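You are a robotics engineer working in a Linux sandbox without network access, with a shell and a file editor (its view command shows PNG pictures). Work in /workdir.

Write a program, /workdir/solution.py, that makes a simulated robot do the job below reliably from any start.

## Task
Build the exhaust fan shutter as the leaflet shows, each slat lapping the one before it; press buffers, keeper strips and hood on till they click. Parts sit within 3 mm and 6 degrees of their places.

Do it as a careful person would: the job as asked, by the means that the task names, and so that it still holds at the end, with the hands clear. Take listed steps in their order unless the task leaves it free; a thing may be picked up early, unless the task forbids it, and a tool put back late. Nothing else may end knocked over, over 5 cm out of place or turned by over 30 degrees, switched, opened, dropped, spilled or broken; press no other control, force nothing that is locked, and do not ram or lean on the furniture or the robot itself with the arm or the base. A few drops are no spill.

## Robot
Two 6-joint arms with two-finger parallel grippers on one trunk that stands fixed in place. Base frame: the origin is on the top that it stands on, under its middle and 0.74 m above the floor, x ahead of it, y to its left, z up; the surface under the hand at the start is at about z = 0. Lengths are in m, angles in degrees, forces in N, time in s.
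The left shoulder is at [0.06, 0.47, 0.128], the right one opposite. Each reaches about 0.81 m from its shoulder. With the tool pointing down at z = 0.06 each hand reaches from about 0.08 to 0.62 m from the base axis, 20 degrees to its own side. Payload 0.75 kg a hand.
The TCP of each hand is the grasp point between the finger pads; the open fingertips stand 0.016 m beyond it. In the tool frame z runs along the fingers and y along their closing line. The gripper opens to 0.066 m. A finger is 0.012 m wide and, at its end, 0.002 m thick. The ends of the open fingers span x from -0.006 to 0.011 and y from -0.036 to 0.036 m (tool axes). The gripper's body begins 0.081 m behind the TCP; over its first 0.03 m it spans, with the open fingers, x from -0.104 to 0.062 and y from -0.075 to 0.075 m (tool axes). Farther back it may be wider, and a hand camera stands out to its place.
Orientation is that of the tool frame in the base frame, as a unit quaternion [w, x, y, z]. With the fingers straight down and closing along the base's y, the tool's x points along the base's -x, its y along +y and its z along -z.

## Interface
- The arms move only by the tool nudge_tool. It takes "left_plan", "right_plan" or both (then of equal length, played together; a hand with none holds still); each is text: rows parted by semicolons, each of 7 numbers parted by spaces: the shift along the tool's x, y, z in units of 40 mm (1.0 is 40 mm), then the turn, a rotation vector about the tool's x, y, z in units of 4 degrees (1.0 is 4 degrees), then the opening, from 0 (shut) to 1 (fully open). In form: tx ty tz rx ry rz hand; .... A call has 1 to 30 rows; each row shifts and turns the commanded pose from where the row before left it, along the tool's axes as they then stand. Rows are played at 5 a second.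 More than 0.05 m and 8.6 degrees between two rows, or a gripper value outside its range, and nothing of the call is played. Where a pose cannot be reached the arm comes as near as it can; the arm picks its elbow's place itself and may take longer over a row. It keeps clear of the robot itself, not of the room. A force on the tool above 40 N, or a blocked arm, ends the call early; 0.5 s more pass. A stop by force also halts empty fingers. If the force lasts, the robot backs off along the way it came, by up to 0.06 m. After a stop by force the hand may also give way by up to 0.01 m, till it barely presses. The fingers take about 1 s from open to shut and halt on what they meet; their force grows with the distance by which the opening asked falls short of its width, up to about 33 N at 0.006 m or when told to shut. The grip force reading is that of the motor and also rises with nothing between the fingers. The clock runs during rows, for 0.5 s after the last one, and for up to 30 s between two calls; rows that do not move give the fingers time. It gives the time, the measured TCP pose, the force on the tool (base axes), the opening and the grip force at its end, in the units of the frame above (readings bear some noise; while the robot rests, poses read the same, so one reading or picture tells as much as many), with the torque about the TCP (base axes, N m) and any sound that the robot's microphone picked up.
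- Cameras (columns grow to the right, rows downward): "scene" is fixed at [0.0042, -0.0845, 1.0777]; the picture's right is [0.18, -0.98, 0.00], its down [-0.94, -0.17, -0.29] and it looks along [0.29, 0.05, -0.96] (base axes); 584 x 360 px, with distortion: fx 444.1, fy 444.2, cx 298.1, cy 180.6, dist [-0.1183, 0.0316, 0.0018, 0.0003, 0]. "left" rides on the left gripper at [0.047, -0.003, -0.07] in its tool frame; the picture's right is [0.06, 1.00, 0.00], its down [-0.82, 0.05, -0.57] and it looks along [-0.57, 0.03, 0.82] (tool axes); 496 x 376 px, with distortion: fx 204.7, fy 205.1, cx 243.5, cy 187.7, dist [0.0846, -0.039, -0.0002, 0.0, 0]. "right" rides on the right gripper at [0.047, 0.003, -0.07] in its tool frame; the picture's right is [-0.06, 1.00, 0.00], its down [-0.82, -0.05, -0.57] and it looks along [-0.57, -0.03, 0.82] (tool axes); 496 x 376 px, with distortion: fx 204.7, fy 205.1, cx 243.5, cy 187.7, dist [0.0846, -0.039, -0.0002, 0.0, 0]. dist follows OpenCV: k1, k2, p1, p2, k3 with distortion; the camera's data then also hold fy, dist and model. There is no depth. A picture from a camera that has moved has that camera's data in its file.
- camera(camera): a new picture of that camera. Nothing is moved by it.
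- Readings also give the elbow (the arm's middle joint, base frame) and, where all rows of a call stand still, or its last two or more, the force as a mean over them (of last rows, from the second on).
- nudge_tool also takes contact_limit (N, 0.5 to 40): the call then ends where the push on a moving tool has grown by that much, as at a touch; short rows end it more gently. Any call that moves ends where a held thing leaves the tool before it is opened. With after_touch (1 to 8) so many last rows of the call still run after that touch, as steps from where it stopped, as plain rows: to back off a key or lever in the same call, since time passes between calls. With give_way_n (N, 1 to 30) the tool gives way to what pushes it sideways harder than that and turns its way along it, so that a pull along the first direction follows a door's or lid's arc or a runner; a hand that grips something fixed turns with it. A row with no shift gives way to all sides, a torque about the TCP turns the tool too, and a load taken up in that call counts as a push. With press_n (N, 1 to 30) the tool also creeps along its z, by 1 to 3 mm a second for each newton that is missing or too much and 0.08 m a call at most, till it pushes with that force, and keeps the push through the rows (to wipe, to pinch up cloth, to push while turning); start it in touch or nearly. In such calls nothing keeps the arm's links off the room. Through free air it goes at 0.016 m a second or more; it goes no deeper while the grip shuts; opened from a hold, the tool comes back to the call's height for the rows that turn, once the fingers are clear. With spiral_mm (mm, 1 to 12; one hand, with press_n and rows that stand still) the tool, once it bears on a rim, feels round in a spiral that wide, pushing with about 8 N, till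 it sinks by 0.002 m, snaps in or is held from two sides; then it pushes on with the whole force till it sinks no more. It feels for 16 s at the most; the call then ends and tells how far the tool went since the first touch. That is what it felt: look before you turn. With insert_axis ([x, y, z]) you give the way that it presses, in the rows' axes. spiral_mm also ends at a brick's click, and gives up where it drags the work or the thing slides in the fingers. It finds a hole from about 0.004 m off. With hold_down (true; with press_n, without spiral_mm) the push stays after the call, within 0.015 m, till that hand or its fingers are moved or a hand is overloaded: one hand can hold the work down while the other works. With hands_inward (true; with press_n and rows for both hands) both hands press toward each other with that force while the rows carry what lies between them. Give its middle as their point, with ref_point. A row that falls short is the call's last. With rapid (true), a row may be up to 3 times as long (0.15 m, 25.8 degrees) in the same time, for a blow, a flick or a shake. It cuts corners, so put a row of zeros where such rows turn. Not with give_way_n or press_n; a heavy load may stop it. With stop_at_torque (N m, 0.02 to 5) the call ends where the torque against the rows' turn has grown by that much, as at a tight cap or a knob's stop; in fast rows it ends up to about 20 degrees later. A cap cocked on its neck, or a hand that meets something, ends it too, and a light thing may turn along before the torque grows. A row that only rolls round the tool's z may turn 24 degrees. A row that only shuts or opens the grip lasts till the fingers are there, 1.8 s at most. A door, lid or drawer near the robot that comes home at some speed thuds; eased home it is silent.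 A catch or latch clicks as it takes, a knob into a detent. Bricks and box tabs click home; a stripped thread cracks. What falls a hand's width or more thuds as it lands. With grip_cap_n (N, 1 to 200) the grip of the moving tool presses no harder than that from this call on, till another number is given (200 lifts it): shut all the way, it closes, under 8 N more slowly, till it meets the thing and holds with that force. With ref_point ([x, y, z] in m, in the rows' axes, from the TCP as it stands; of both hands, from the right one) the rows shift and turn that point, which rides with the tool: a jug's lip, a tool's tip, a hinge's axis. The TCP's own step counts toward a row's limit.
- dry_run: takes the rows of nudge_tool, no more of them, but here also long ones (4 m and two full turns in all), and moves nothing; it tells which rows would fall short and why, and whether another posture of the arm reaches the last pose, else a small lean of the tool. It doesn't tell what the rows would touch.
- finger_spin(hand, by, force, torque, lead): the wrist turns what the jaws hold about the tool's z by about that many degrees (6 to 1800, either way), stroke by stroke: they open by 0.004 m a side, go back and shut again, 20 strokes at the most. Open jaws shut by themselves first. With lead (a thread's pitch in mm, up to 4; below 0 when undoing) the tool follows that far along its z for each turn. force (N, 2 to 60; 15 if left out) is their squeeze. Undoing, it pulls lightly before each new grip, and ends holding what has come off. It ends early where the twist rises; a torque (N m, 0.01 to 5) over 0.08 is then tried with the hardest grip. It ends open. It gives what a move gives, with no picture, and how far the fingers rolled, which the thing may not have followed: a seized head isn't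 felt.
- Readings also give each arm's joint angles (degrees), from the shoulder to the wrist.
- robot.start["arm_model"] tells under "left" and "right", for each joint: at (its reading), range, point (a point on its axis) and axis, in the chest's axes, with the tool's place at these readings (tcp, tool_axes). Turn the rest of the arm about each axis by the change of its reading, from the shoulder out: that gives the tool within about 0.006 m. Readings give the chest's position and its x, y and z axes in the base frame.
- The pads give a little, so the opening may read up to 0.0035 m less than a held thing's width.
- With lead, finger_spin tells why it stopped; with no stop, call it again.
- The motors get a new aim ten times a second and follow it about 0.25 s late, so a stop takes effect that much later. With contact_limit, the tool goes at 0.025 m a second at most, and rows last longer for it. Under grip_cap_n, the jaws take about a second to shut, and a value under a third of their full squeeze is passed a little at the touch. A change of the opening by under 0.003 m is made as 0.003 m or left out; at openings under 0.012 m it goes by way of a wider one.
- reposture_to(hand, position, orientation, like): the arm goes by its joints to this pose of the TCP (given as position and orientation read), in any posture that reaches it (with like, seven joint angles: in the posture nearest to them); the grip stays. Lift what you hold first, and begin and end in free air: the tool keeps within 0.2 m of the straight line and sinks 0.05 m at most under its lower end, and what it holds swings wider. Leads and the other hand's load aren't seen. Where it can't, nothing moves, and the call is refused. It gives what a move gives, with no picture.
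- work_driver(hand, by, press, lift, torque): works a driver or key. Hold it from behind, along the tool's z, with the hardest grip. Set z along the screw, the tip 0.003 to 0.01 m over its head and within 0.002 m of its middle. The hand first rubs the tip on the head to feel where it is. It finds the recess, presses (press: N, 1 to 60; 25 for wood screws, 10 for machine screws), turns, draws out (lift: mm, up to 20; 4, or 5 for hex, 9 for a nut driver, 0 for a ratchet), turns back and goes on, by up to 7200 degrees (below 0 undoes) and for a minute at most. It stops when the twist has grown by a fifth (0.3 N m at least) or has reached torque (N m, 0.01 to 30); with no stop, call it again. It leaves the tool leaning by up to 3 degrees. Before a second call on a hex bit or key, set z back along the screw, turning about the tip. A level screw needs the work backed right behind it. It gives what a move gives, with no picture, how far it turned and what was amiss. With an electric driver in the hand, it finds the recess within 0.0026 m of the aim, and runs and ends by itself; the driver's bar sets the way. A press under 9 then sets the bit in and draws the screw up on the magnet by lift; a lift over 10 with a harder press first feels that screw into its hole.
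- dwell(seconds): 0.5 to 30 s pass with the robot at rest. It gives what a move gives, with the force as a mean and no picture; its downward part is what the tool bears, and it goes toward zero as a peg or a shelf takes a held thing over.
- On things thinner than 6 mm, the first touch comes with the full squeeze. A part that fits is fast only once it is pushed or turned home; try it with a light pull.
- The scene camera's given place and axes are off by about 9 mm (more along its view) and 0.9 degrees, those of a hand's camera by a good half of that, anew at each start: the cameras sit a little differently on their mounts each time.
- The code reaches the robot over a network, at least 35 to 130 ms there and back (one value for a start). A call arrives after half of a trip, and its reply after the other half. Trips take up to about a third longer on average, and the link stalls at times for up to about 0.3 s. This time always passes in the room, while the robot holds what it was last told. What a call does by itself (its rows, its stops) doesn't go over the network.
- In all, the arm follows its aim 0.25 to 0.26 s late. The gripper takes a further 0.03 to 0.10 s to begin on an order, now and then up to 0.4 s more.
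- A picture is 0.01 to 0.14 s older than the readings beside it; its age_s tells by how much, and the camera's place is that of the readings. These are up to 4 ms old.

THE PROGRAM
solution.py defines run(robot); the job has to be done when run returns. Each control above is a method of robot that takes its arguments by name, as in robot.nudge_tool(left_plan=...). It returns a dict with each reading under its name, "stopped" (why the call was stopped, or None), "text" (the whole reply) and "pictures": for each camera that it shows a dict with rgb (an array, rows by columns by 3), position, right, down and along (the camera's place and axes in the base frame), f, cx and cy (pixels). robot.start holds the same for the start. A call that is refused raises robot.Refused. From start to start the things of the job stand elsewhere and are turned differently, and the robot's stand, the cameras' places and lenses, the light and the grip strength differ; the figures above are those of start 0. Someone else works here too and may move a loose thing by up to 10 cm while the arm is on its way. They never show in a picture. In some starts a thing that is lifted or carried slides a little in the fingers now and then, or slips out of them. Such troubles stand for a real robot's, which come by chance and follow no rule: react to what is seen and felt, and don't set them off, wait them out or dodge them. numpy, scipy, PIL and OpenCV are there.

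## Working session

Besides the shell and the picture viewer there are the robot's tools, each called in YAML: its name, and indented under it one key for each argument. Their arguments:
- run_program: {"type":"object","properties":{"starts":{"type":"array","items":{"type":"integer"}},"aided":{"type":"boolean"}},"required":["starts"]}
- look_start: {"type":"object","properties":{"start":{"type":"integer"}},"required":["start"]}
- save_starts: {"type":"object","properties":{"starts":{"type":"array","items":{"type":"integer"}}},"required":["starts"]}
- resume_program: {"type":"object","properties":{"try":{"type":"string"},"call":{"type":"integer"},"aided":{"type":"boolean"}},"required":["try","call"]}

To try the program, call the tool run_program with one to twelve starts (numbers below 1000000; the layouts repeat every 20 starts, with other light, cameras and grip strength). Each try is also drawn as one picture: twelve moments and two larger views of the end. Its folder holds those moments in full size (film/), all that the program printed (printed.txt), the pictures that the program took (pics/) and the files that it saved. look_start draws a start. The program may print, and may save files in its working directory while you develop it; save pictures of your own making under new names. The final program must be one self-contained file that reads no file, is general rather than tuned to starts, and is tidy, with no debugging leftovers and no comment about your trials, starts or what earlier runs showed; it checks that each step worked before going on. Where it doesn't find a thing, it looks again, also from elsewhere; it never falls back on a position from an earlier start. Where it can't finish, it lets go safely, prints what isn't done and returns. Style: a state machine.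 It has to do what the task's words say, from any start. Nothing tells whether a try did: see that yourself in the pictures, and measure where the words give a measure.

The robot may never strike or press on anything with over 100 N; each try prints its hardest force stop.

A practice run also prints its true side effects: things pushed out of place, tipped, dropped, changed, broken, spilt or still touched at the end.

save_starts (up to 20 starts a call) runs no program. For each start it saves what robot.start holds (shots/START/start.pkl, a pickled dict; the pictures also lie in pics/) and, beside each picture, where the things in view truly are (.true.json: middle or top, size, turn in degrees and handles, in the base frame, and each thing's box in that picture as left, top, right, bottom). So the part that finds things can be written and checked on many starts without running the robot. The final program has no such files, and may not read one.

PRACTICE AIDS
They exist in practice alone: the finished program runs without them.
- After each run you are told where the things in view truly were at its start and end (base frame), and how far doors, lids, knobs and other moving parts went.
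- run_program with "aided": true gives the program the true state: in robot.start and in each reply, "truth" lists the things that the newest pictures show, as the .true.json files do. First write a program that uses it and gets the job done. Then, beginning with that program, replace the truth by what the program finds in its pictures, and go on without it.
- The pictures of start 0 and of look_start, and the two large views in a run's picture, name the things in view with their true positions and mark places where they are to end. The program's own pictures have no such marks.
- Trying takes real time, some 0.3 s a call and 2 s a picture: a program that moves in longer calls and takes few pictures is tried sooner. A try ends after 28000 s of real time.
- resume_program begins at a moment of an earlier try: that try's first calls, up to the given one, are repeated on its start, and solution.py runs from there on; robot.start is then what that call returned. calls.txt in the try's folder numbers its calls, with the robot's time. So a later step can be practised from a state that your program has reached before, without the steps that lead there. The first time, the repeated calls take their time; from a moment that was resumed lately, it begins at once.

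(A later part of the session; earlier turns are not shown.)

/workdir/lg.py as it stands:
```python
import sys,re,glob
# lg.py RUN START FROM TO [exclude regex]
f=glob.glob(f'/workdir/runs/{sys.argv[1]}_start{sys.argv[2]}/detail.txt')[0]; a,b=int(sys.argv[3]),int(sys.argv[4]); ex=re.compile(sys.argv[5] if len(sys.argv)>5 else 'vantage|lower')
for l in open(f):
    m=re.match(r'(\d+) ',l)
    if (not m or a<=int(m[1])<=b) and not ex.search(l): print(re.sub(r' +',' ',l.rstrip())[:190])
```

```bash
cd /workdir; free -m | head -2; python lg.py 037 214 0 470 'lower|sight|vantage|held|press' | cut -c1-190 | head -170
```

```text
               total        used        free      shared  buff/cache   available
Mem:            3984         544        2644          13        1090        3440
0 STATE begin frame 0 t=0.0 real=0
1 STATE survey frame 0 t=4.5 real=5
22 STATE find frame 0 t=32.8 real=53
22 leads [(0.58, [0.278, 0.041]), (0.41, [0.269, 0.221]), (0.41, [0.29, 0.017]), (0.33, [0.272, -0.007]), (0.33, [0.44, 0.251]), (0.31, [0.212, 0.218]), (0.28, [0.359, -0.145])]
24 examine frame 0.587 90 0.91 [91, 91, 67, 52, 52] at [284, 37, 22] -90 0
26 examine frame 0.554 174 0.897 [91, 91, 91, 67, 53, 53] at [283, 33, 22] -90 0
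26 STATE calibrate frame 0 t=47.9 real=97
45 STATE pick frame 0 t=107.6 real=181
45 pick left 2.17 1 0 10 0 0 0.013
62 grip 19.8 20
64 STATE route frame 0 t=142.7 real=226
64 route 0 12.1
64 STATE set_down frame 0 t=142.7 real=226
77 STATE find frame 0 t=177.5 real=282
77 leads [(0.34, [0.434, 0.251]), (0.28, [0.257, 0.224]), (0.27, [0.338, -0.229])]
80 examine frame 0.56 90 0.723 [69, 69, 59, 53, 52] at [274, 44, 22] -179 0
82 examine frame 0.636 0 0.852 [78, 78, 78, 63, 51, 51] at [274, 45, 23] -179 0
84 examine frame 0.553 0 0.598 [75, 73, 73, 59, 45, 44] at [276, 44, 23] -179 0
84 STATE calibrate frame 0 t=206.7 real=338
93 STATE find insect screen 0 t=243.1 real=385
93 leads [(0.65, [0.314, -0.205])]
95 examine insect screen 0.472 90 0.806 [81, 81, 61] at [311, -207, 13] 90 2
97 examine insect screen 0.523 90 0.782 [79, 79, 79, 62] at [312, -207, 14] 90 2
99 examine insect screen 0.724 90 0.873 [82, 82, 82, 65] at [313, -207, 17] 90 1
99 check [[103.4, 247.4, 8.5], [-169.0, 247.1, 9.9]] 0.625 False
99 STATE pick insect screen 0 t=258.7 real=407
99 pick right 4.65 -1 0.018 10 0 0 0.013
108 grip 11 12
110 STATE route insect screen 0 t=276.7 real=428
110 route 0.302 12.1
110 STATE insert insect screen 0 t=276.7 real=428
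112 off [[-2.1, 52.4, 52.4], [-2.2, 52.5, 54.2]]
116 off [[0.1, -0.8, 30.7], [-0.0, -0.6, 31.2]]
123 off [[-0.3, 1.4, 20.4], [0.0, 1.1, 21.2]]
134 off [[-1.1, 0.3, 2.2], [0.2, -1.0, 0.8]]
134 STATE release insect screen 0 t=305.6 real=480
137 STATE check insect screen 0 t=311.5 real=488
139 seated W0.73 m0.85 w0.76 c0.47 s0.8 n280 [ 0.7 -0. -0.1 0.6 0.1 -0.1]
139 check [[-0.6, -0.0, -0.8], [-0.7, 0.1, 0.6]] 0.624 False
139 STATE next_part insect screen 1 t=314.7 real=494
141 STATE find buffer 1 t=317.1 real=499
141 leads [(0.86, [0.192, -0.464]), (0.81, [0.208, -0.116])]
143 examine buffer 0.784 0 0.96 [96, 96, 83, 79, 78, 77] at [192, -461, 8] 1 1
145 examine buffer 0.719 0 0.961 [96, 96, 96, 78, 78, 78, 76] at [193, -459, 7] -4 1
147 hollow {1: np.float32(-0.010867544)}
147 check [[51.8, 578.7, -12.5]] 1.22 False
147 STATE pick buffer 1 t=332.6 real=522
147 pick right 2.59 -1 0 28 0 0 0.013
155 grip 10.6 12
157 STATE route buffer 1 t=344.9 real=541
157 route 0.905 12.3
157 STATE insert buffer 1 t=344.9 real=541
159 off [[0.1, 5.9, 18.7]]
163 off [[0.5, -0.1, 8.9]]
173 off [[-0.1, -0.2, 2.4]]
173 STATE release buffer 1 t=364.1 real=583
176 ! None heard: snap
179 STATE check buffer 1 t=374.3 real=606
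181 seated W0.94 m0.97 w0.96 c0.87 s0.7 n30 [-0.2 0.4 0.9 -0.2 -0.1 0. ]
181 check [[0.0, 0.0, 0.0]] 0 True
181 STATE next_part buffer 2 t=376.9 real=611
183 STATE find buffer 2 t=380.0 real=617
183 leads [(0.82, [0.208, -0.112])]
185 examine buffer 0.901 0 0.897 [90, 90, 88, 88, 87, 79] at [209, -111, 7] -93 91
187 examine buffer 0.871 0 0.946 [92, 92, 92, 92, 92, 76, 68] at [208, -111, 8] -94 91
192 hollow {1: np.float32(-0.007474331), -1: np.float32(0.10090883)}
192 check [[110.1, 238.0, -11.7]] 91.3 False
192 STATE pick buffer 2 t=404.9 real=655
192 pick right 17.4 1 -0.0025 0 0 0 0.013
200 grip 10.8 11.9
202 STATE route buffer 2 t=421.7 real=681
202 route inf 16.1
202 STATE set_down buffer 2 t=421.7 real=681
202 parking 7.94 [[ 0.87 -0.5 0. 0.41] [-0.5 -0.87 0. -0.07] [ 0. 0. -1. 0.02] [ 0. 0. 0. 1. ]]
213 STATE find buffer 2 t=438.6 real=710
213 leads []
216 examine buffer 0.863 0 0.905 [91, 91, 89, 60, 60, 55] at [414, -69, 8] -63 90
218 examine buffer 0.859 0 0.923 [92, 92, 92, 92, 67, 66, 65] at [414, -70, 7] -38 89
224 hollow {1: np.float32(0.73403895), -1: np.float32(-0.03450301)}
224 check [[-102.4, 198.5, -13.3]] 90.5 False
224 STATE pick buffer 2 t=476.8 real=763
224 pick right 16 1 0 0 0 0 0.013
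231 grip 11 11.9
233 STATE route buffer 2 t=494.5 real=791
233 route inf 16.1
233 STATE set_down buffer 2 t=494.5 real=791
233 parking 7.68 [[ 1. -0. -0. 0.41] [-0. -0.99 -0.1 -0.07] [ 0. 0.1 -0.99 0.02] [ 0. 0. 0. 1. ]]
243 STATE find buffer 2 t=509.6 real=816
243 leads []
245 examine buffer 0.859 0 0.918 [93, 92, 89, 89, 86, 86] at [415, -70, 6] 1 88
247 examine buffer 0.863 0 0.9 [92, 91, 91, 91, 90, 68, 68] at [415, -70, 8] -19 88
252 hollow {1: np.float32(-0.0064191776), -1: np.float32(-0.09246461)}
252 check [[-104.2, 195.7, -11.9]] 91.8 False
252 STATE pick buffer 2 t=541.4 real=857
252 pick right 16 -1 0 0 0 0 0.013
263 grip 11.2 11.8
265 STATE route buffer 2 t=561.1 real=883
265 route inf 16
265 STATE set_down buffer 2 t=561.1 real=883
265 parking 7.54 [[ 0.82 -0. 0.57 0.35] [-0. -1. -0. -0.17] [ 0.57 0. -0.82 0.02] [ 0. 0. 0. 1. ]]
277 STATE find buffer 2 t=587.8 real=922
277 leads []
281 examine buffer 0.928 0 0.939 [95, 94, 92, 92, 85, 74] at [365, -171, 23] -89 91
283 examine buffer 0.922 0 0.943 [94, 94, 94, 94, 94, 70, 69] at [365, -173, 21] -84 90
288 hollow {1: np.float32(0.037743684), -1: np.float32(1.2112554)}
288 check [[-46.1, 303.1, 0.4]] 89.8 False
288 STATE pick buffer 2 t=622.3 real=960
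288 pick right 15.7 1 0 28 0 0 0.013
294 PRINT buffer, pick: something is in the fingers' way
294 STATE recover buffer 2 t=634.7 real=977
296 STATE find buffer 2 t=637.6 real=980
296 leads []
298 examine buffer 0.931 0 0.91 [90, 90, 89, 88, 54, 54] at [366, -173, 19] 91 88
300 examine buffer 0.947 0 0.934 [91, 91, 91, 91, 90, 71, 68] at [366, -173, 20] 47 90
305 hollow {1: np.float32(0.02478923), -1: np.float32(1.2595302)}
305 check [[-46.2, 303.2, 0.6]] 88.9 False
305 STATE pick buffer 2 t=661.2 real=1011
305 pick right 15.8 -1 0 -40 0 0 0.013
312 PRINT buffer, pick: something is in the fingers' way
312 STATE recover buffer 2 t=679.6 real=1034
314 STATE find buffer 2 t=682.5 real=1037
314 leads []
316 examine buffer 0.934 0 0.93 [93, 93, 91, 90, 60, 58] at [366, -173, 20] 86 89
318 examine buffer 0.928 0 0.923 [93, 93, 92, 92, 92, 77, 65] at [366, -173, 20] 61 88
323 hollow {1: np.float32(0.028384164), -1: np.float32(0.9291111)}
323 check [[-46.5, 303.3, 0.9]] 88.7 False
323 STATE pick buffer 2 t=709.4 real=1075
323 pick right 16 1 0 0 0 0 0.013
331 grip 11.2 12.1
333 STATE route buffer 2 t=727.5 real=1104
333 route inf 16
333 STATE set_down buffer 2 t=727.5 real=1104
333 parking 7.03 [[-0.71 0.5 -0.5 0.37] [ 0.41 0.87 0.29 -0.18] [ 0.57 0. -0.82 0.02] [ 0. 0. 0. 1. ]]
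341 STATE find buffer 2 t=740.9 real=1128
341 leads []
344 examine buffer 0.936 0 0.934 [95, 94, 94, 83, 83, 77] at [373, -173, 19] 68 88
346 examine buffer 0.935 0 0.943 [95, 95, 95, 94, 82, 75, 73] at [373, -173, 20] 69 88
351 hollow {1: np.float32(-0.029646121), -1: np.float32(0.7229191)}
351 check [[-51.5, 302.8, 0.4]] 88.6 False
351 STATE pick buffer 2 t=769.2 real=1168
351 pick right 16 -1 0 0 0 0 0.013
358 grip 11.2 12.1
360 STATE route buffer 2 t=786.2 real=1198
360 route inf 16.1
360 STATE set_down buffer 2 t=786.2 real=1198
360 parking 7.08 [[-0.77 0. 0.64 0.36] [ 0. 1. 0. -0.17] [-0.64 0. -0.77 0.03] [ 0. 0. 0. 1. ]]
370 STATE find buffer 2 t=805.5 real=1238
370 leads []
372 examine buffer 0.928 0 0.949 [96, 96, 93, 93, 85, 64] at [372, -171, 20] -89 93
374 examine buffer 0.927 0 0.944 [95, 95, 95, 95, 95, 75, 69] at [372, -171, 21] -90 94
379 hollow {1: np.float32(0.96477056), -1: np.float32(-0.053366814)}
379 check [[-53.2, 289.6, 0.3]] 86.1 False
379 STATE pick buffer 2 t=833.8 real=1277
379 pick right 15.3 1 0 35 0 0 0.013
386 PRINT buffer, pick: something is in the fingers' way
386 STATE recover buffer 2 t=849.4 real=1303
388 STATE find buffer 2 t=852.3 real=1308
388 leads []
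390 examine buffer 0.922 0 0.945 [95, 95, 93, 92, 62, 58] at [372, -171, 20] -86 92
392 examine buffer 0.931 0 0.913 [95, 94, 94, 94, 94, 73, 69] at [372, -171, 20] -89 95
397 hollow {1: np.float32(1.0386539), -1: np.float32(-0.019759765)}
397 check [[-53.1, 289.5, -0.1]] 85.3 False
397 STATE pick buffer 2 t=877.8 real=1345
397 pick right 15.5 -1 0 -40 0 0 0.013
403 PRINT buffer, pick: something is in the fingers' way
403 STATE recover buffer 2 t=888.1 real=1362
405 STATE find buffer 2 t=891.0 real=1367
405 leads []
407 examine buffer 0.943 0 0.95 [95, 95, 93, 92, 62, 59] at [372, -171, 22] -87 92
409 examine buffer 0.925 0 0.91 [94, 94, 94, 94, 94, 74, 71] at [372, -171, 20] -88 95
```

View /workdir/runs/037_start214/film.png

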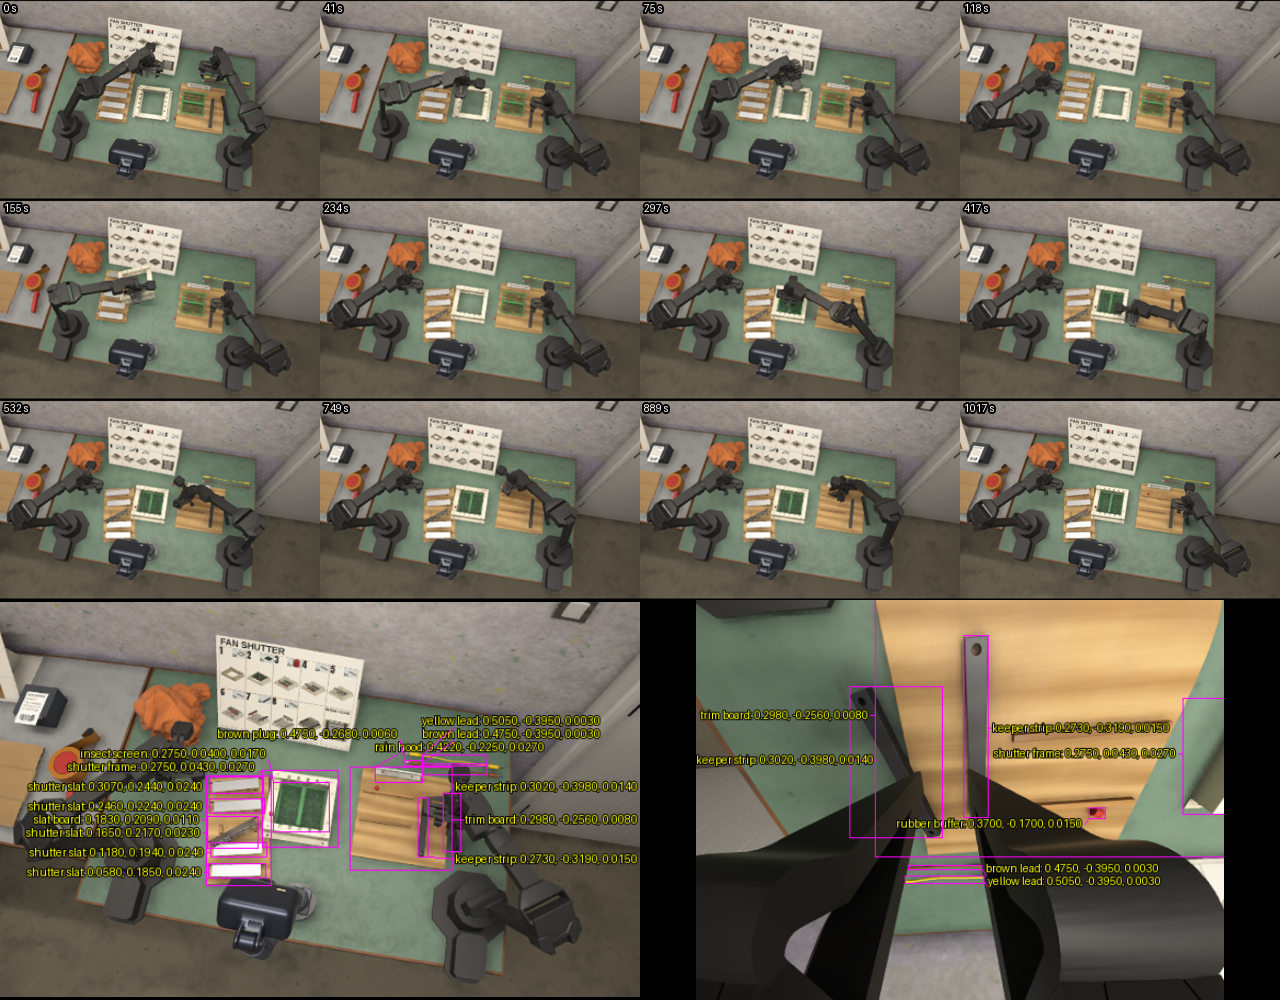

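```bash
cd /workdir; ls; wc -l src/*.py; ls runs | tail -20
```

```text
__pycache__
build.py
cal_frame.py
ck115.pkl
dev.py
e1.py
e2.py
ed.py
exp1.py
exp2.py
exp3.py
fake.py
fits.pkl
gather.py
grab.py
harness.py
lg.py
lib0.py
models.py
off.py
old
p1.py
p2.py
p3.py
p4.py
pics
plot.py
probe_rows.pkl
rs.py
runs
sh.py
shots
slips.py
solution.py
src
start0
store
t1.py
t10.py
t11.py
t12.py
t13.py
t14.py
t15.py
t16.py
t17.py
t18.py
t19.py
t2.py
t20.py
t21.py
t22.py
t23.py
t24.py
t25.py
t26.py
t27.py
t28.py
t29.py
t3.py
t30.py
t31.py
t32.py
t33.py
t4.py
t40.py
t41.py
t42.py
t43.py
t44.py
t45.py
t46.py
t47.py
t5.py
t6.py
t7.py
t8.py
t9.py
v
vis0.py
    99 src/body.py
    84 src/geom.py
   262 src/hand.py
   536 src/job.py
    53 src/kin.py
   117 src/parts.py
   261 src/plan.py
   247 src/scene.py
   134 src/seek.py
   101 src/shape.py
   238 src/view.py
    82 src/world.py
  2214 total
031_start0
032_start13
033_start11
034_start19
035_start101
035_start109
035_start111
035_start112
035_start113
035_start115
035_start118
035_start119
037_start109
037_start112
037_start115
037_start200
037_start203
037_start204
037_start214
037_start217
```

```bash
cd /workdir; cat src/plan.py
```

```text
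from src.scene import *

HEADROOM = 0.032
FRAME_HOME = np.array([0.275, 0.045, 180])
LEANS = (0, 10, -10, 20, -20, 28, -28, 35, -40)
ROLLS = (0, 7, -7, 14, -14, 22, -22)
PAD_GIVE = 1.1 * MM


def cheapest(options, extra):
    """Of some (cost, item), the one that costs least with extra(item) added, which is dear to reckon."""
    best = np.inf, None
    for cost, item in sorted(options, key=lambda option: option[0]):
        if cost >= best[0]:
            break
        best = min(best, (cost + extra(item), item), key=lambda option: option[0])
    return best


def within_reach(hand, T):
    """T, or else the nearest pose toward the shoulder that the hand reaches."""
    inward = unit((hand.shoulder - T[:3, 3]) * (1, 1, 0))
    return min((pose(p=way * inward) @ T for way in np.arange(0, 0.07, 0.01)), key=lambda T: hand.joints_for(T) is None)


def slant(T):
    return angle(T[:3, 2], -Z)


class Grasp:
    """A way to grip a part from above, with the camera looking along the handle."""

    def __init__(self, handle, way, offset, lean, roll, swivel):
        self.handle, self.way, self.offset, self.lean, self.roll, self.swivel = handle, way, offset, lean, roll, swivel

    def at(self, P):
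        """The tool's pose for a part at P, the part's width between the fingers, and the way up from there."""
        axis = self.way * P[:3, :3] @ self.handle.axis
        across = turn(Z, self.swivel) @ unit(np.cross(-Z, axis))
        upright = np.c_[np.cross(across, -Z), across, -Z] @ turn(X, self.roll)
        across, up, R = upright[:, 1], -upright[:, 2], upright @ turn(Y, self.lean)
        section = apply(P, self.handle.section) + self.offset * axis
        side, height = section @ across, section @ up
        widest = min(height[side > side.max() - 2.5 * MM].max(), height[side < side.min() + 2.5 * MM].max())
        tips = min(height.min() + self.handle.clear, widest - self.handle.bite) + 5 * MM * abs(R[:, 0] @ up)
        pinch = min(height.mean(), tips + 6 * MM)
        touch = section.mean(0) + across * ((side.max() + side.min()) / 2 - side.mean()) + up * (pinch - height.mean())
        return pose(R, touch + R[:, 2] * (tips - pinch) / (R[:, 2] @ up) - R @ FINGERTIPS[0]), np.ptp(side), up

    def skew(self, kind, P):
        """The cost of pads that meet a part askew: a block turns flat against them, but a slat is flipped."""
        T, width, up = self.at(P)
        if kind is not SLAT:
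            return (kind in STRIPS) * max(0, np.degrees(np.arccos(np.abs(T[:3, 1] @ P[:3, :3]).max().clip(0, 1))) - 14) / 6
        side, height = np.array([T[:3, 1], up]) @ apply(P, self.handle.section).T
        one, other = height[side > side.max() - 2.5 * MM], height[side < side.min() + 2.5 * MM]
        return max(0, np.degrees(max(one.min() - other.max(), other.min() - one.max()) / width) - 7) / 3


def grasps(kind, P):
    """The grasps of a part at P, each with its cost."""
    leans, rolls = LEANS[:9 if kind is BUFFER else 7], ROLLS[:7 if kind in STRIPS and tilt(P) > 4 else 1]
    swivels = (0, 16, -16) if kind is BUFFER and 45 < tilt(P) < 135 else (0,)
    return [(abs(lean) / 15 + abs(roll) / 24 + abs(swivel) / 3 + 0.25 * rank
             + 1.5 * (offset > 0.05 or kind is FRAME and handle is not kind.handles[0]), Grasp(handle, way, offset, lean, roll, swivel))
            for handle in kind.handles if abs(P[2, :3] @ handle.axis) < 0.55
            for way, (rank, offset), lean, roll, swivel in itertools.product((1, -1), enumerate(handle.offsets), leans, rolls, swivels)]


def squared(kind, held):
    """A part's pose in the tool once the pads have turned it flat against them, if it is nearly so."""
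    facing = held[:3, np.abs(held[1, :3]).argmax()]
    if kind is BUFFER and abs(held[1, 2]) < 0.7:
        facing = unit(Y - held[1, 2] * held[:3, 2])
    facing = facing * np.sign(facing[1])
    if angle(facing, Y) > (25 if kind in (KEEPER, HOOD) else 18):
        return held
    pads = pose(p=FINGERTIPS[0] - 3 * MM * Z)
    return pads @ pose(rot(np.cross(facing, Y))) @ inv(pads) @ held


def unrest(kind, P):
    """How far a part that is let go at P is from standing: 0 if it stands, 4 if it will lie, 8 on its head."""
    if kind is not BUFFER:
        return min(angle(P[2, :3], R[2]) / 10 + 4 * (R[2, 2] < 0.9) for R, _ in kind.rests)
    return min(abs(tilt(P) - rest) / 12 + rest / 22.5 + 9 * (abs(tilt(P) - rest) > 28) for rest in (0, 90, 180))


class Planner:
    """Chooses the poses of the hands."""

    def __init__(self, scene, hands):
        self.scene, self.hands, self.failed = scene, hands, []

    def effort(self, hand, T, opening, margin=0.0):
        """The cost of a pose: for an awkward posture, for coming near things, and for having failed before."""
        cost, fingers = hand.strain(T), apply(T, finger_points(opening))
        if cost == np.inf or self.scene.elbow_room(np.vstack([fingers, apply(T, BODY_POINTS)])).min() < -5 * MM:
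            return np.inf
        maybe, surely = (np.clip(margin + 1 * MM - self.scene.room(fingers, clutter), 0, 6 * MM) for clutter in (CLUTTER_TOP, 0))
        body = margin + 8 * MM - self.scene.room(apply(T, BODY_POINTS))
        again = sum(4 * np.exp(-np.sum((gap(T, other) / np.repeat([0.012, 0.3], 3)) ** 2)) for other in self.failed)
        return cost + (maybe.sum() + 2 * np.maximum(surely - 2 * MM, 0).sum()) / (10 * MM) + max(body.max(), 0) / (3 * MM) + again

    def vantage(self, hand, corners, azimuth, dip=22):
        """A pose from which a hand's camera sees some corners, looking about that way and `dip` degrees off straight down."""
        def stand(option):
            swing, tip, aim, roll, distance = option
            R = turn(Z, azimuth + swing) @ turn(X, roll) @ DOWN @ turn(Y, aim - dip - tip)
            return pose(R, corners.mean(0) - R @ (turn(Y, -aim) @ Z * distance + hand.mount[:3, 3]))

        def extra(option):
            T = stand(option)
            hidden = 12 * np.mean(~hand.blank.shows(hand.blank.project(apply(inv(T @ hand.mount), corners))))
            return hidden + self.effort(hand, T, FULL_OPENING, 0.025)

        options = itertools.product((0, 20, -20, 45, -45, 90, -90, 180), (0, 15, -15), (18, 27), (0, 20, -20), np.arange(0.13, 0.29, 0.03))
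        cost, best = cheapest([(abs(o[0]) / 40 + abs(o[1]) / 15 + abs(o[3]) / 15 + o[4] / 0.07, o) for o in options], extra)
        note("  vantage", hand.side, cost, best)  #DEV
        if cost > 14:
            raise Trouble("there is no place to look from")
        return stand(best)

    def route(self, hand, T, load):
        """The joint angles of a way to T that stays high and clear of the tall things, with some points of a load."""
        points = np.vstack([BODY_POINTS, finger_points(FULL_OPENING), load])
        height = self.scene.assembly.corners[:, 2].max() + HEADROOM
        first, last = (within_reach(hand, raised(P, max(0, height - apply(P, points)[:, 2].min()))) for P in (hand.T, T))
        wanted = min(0.025, *(self.scene.elbow_room(apply(P, points)).min() - 2 * MM for P in (hand.T, T)))
        floor = min(height, *(apply(P, points)[:, 2].min() for P in (hand.T, T))) - 0.035
        hubs = [(x, P[1, 3], max(first[2, 3], last[2, 3]) + lift) for lift in (0, 0.05) for x in (0.28, 0.22, 0.34) for P in (last, first)]
        best = -np.inf, None
        for stops in [[]] + [[pose(P[:3, :3], hub) for P in (first, last)] for hub in hubs]:
            stops = [P for P in [first] + stops + [last] if hand.joints_for(P) is not None]
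            way = hand.way(stops + [T])
            swept = np.vstack([apply(hand.tool(q), points) for q in way])
            room = min(self.scene.elbow_room(swept).min(), swept[:, 2].min() - floor, min(map(hand.foot_room, way)) + wanted + 2 * MM)
            best = max(best, (room, way), key=lambda option: option[0])
            if room > wanted:
                break
        return best[1]

    def frame_sites(self):
        """The best few places for the frame, each with its cost: on bare mat, where both hands reach all of it."""
        space, sites = self.scene.open_space(), []
        for shift in itertools.product(np.arange(-30, 41, 10) * MM, np.arange(-30, 41, 5) * MM, (0, -6, 6)):
            x, y, yaw = FRAME_HOME + shift
            site = pose(turn(Z, yaw), (x, y, 0))
            under = apply(site, footprint(FRAME.size[:2] / 2))
            cramped = max(0, 0.014 - space[self.scene.cells(under)].min()) / (2 * MM)
            sites.append((self.remoteness(site) + cramped + 60 * max(0, np.mean(self.scene.ground(under) > 4 * MM) - 0.02), site))
        return sorted(sites, key=lambda site: site[0])[:6]

    @staticmethod
    def remoteness(T):
        """How far a frame at T is from where the hands reach it best; up to 1 is near enough."""
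        return np.linalg.norm(np.r_[T[:2, 3] - FRAME_HOME[:2], wrap(heading(T) - FRAME_HOME[2])] / (0.016, 0.018, 12))

    def delivery(self, hand, kind, held, width, goals):
        """The cheapest of some (cost, pose) to which a hand can bring a part."""
        def extra(P):
            T = P @ inv(held)
            return hand.strain(raised(T, 0.05)) + (hand.strain(T) + hand.burden(T, P) if kind is FRAME else self.effort(hand, T, width + 3 * MM))

        return cheapest([(cost + 0.1 * max(0, slant(P @ inv(held)) - 22), P) for cost, P in goals if slant(P @ inv(held)) < 38], extra)

    @staticmethod
    def detour(kind, held):
        """The cost of a grip that cannot deliver: the part has to be handed over or set down first."""
        if kind is not BUFFER and slant(held) > 60:
            return 8 + 4 * ramp(abs(held[0, 3]), 0.045, 0.02) + max(0, slant(held) - 145) / 5
        return 12 + min(unrest(kind, pose(DOWN @ turn(Y, lean)) @ held) for lean in LEANS)

    def pick(self, kind, P, goals):
        """The hand, grasp and opening with which to pick up a part at P."""
        def extra(option):
            hand, grasp, spare = option
            T, width, _ = grasp.at(P)
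            cost = self.effort(hand, T, width + spare) + hand.strain(raised(T, 0.08 if kind is FRAME else 0.06))
            cost += hand.burden(T, P) if kind is FRAME else 0
            if cost == np.inf:
                return cost
            helds = [squared(kind, inv(T) @ P)] + [inv(T) @ P] * (kind is SLAT)
            return cost + max(min(self.delivery(hand, kind, held, width, goals)[0], self.detour(kind, held)) for held in helds)

        options = [(cost + grasp.skew(kind, P), grasp) for cost, grasp in grasps(kind, P)]
        options = [(cost + narrow, (hand, grasp, spare)) for cost, grasp in options for hand in self.hands
                   for narrow, spare in ((0, 0.013), (0.8, 0.007))]
        cost, best = cheapest(options, extra)
        if best is None:
            raise Trouble(f"the {kind.name} is out of reach")
        note("  pick", best[0].side, cost, best[1].way, best[1].offset, best[1].lean, best[1].roll, best[1].swivel, best[2])  #DEV
        return best

    def parking(self, hand, kind, held, width, helper):
        """A pose in which to set a part down on bare ground, upright if it can be, where `helper` reaches it."""
        outline = footprint(kind.size[:2] / 2 + (0.03 if kind is BUFFER else 0.012))
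        points = np.vstack([apply(held, kind.shape.corners), finger_points(width)])
        stances = [(unrest(kind, pose(R) @ held), R) for lean in LEANS for roll in (0, 6, -6) for R in [DOWN @ turn(X, roll) @ turn(Y, lean)]]
        stances = sorted(stances, key=lambda stance: stance[0])[:3]
        options = []
        for spot in grid((0.14, -0.42), (0.47, 0.43), 0.025).reshape(-1, 2):
            reach = np.linalg.norm(spot - helper.shoulder[:2])
            away = np.linalg.norm(spot - hand.T[:2, 3]) / 0.2 + 8 * ramp(reach, 0.48, 0.66) + 8 * ramp(reach, 0.3, 0.2) + 4 * ramp(spot[0], 0.22, 0.14)
            for yaw in range(0, 360, 30):
                under = apply(pose(turn(Z, yaw), np.r_[spot, 0]), outline)
                heights = self.scene.ground(under)
                level = min(np.median(heights), BOARD_TOP)
                # The boards carry cradles that the chart does not show.
                rough = 3 * ramp(level, 0, BOARD_TOP) + 30 * np.mean((np.abs(heights - level) > 3 * MM) | self.scene.over_frame(under, 0.1 * self.scene.frame_lost))
                for cost, R in stances:
                    R = turn(Z, yaw) @ R
                    T = pose(R, np.r_[spot - (R @ apply(held, kind.middle))[:2], level - (points @ R[2]).min()])
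                    options.append((cost + away + rough, T))
        cost, T = cheapest(options, lambda T: self.effort(hand, raised(T, 1 * MM), width + 0.008) + hand.strain(raised(T, 0.05)))
        note("  parking", cost, T)  #DEV
        if T is None:
            raise Trouble(f"there is nowhere to set the {kind.name} down")
        return T

    def poke(self, point, along):
        """A hand and a pose in which its shut fingertips touch a point, lying across a part that runs `along` that heading."""
        options = []
        for yaw, lean, roll in itertools.product((90, -90, 45, -45, 135, -135), (0, 8, -8, 16, -16, 24, -24), (0, 10, -10)):
            R = turn(Z, along + yaw) @ DOWN @ turn(Y, lean) @ turn(X, roll)
            T = pose(R, point - R @ (FINGERTIPS[0] - np.sign(lean) * 3 * MM * X))
            options += [(abs(abs(yaw) - 90) / 45 + abs(lean) / 8 + abs(roll) / 8, (hand, T)) for hand in self.hands]
        best = cheapest(options, lambda o: self.effort(o[0], raised(o[1], 4 * MM), 0) + o[0].strain(raised(o[1], 0.04)))[1]
        if best is None:
            raise Trouble("a peg is out of reach")
        return best

    def meeting(self, giver, held, taker, kind, goals):
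        """Where the giver is to hold out a part, and the taker's pose in the part's axes."""
        fingers = apply(inv(held), finger_points(0.04))
        takes = []
        for cost, grasp in grasps(kind, np.eye(4)):
            G, width, _ = grasp.at(np.eye(4))
            apart = np.linalg.norm(apply(G, finger_points(width + 0.014))[:, None] - fingers, axis=2).min()
            cost += 8 * ramp(apart, 0.035, 0.01) + max(0, angle(G[:3, 2], held[2, :3]) - 120) / 5
            takes.append((cost + min(self.delivery(taker, kind, inv(G), width, goals)[0], 10), G))
        options = []
        for cost, G in sorted(takes, key=lambda take: take[0])[:4]:
            # Both hands slant down toward the part, each from its own side.
            down, across = unit(G[:3, 2] + held[2, :3] + 1e-3 * X), unit(G[:3, 2] - held[2, :3]) * -np.sign(taker.shoulder[1])
            level = DOWN @ np.linalg.inv(np.c_[unit(np.cross(across, down)), across, np.cross(unit(np.cross(across, down)), across)])
            for x, y, z, yaw, roll in itertools.product((0.25, 0.32), (-0.16, -0.08, 0, 0.08, 0.16), (0.13, 0.18), range(-40, 41, 20), (0, 12, -12)):
                P = pose(turn(Z, yaw) @ turn(X, roll) @ level, (x, y, z))
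                low = ramp(apply(P, kind.corners)[:, 2].min(), 0.09, 0.06)
                options.append((cost + abs(roll) / 12 + abs(yaw) / 40 + 10 * (z - 0.13) + 9 * low + self.scene.over_frame(P[:3, 3]), (P, G)))

        def extra(option):
            P, G = option
            return (self.effort(giver, P @ inv(held), FULL_OPENING) + giver.strain(P @ inv(held) @ pose(p=-0.07 * Z))
                    + self.effort(taker, P @ G, FULL_OPENING) + taker.strain(P @ G @ pose(p=-0.09 * Z)))

        cost, best = cheapest(options, extra)
        note("  meeting", cost, best)  #DEV
        if best is None:
            raise Trouble("the hands cannot meet")
        return best
```

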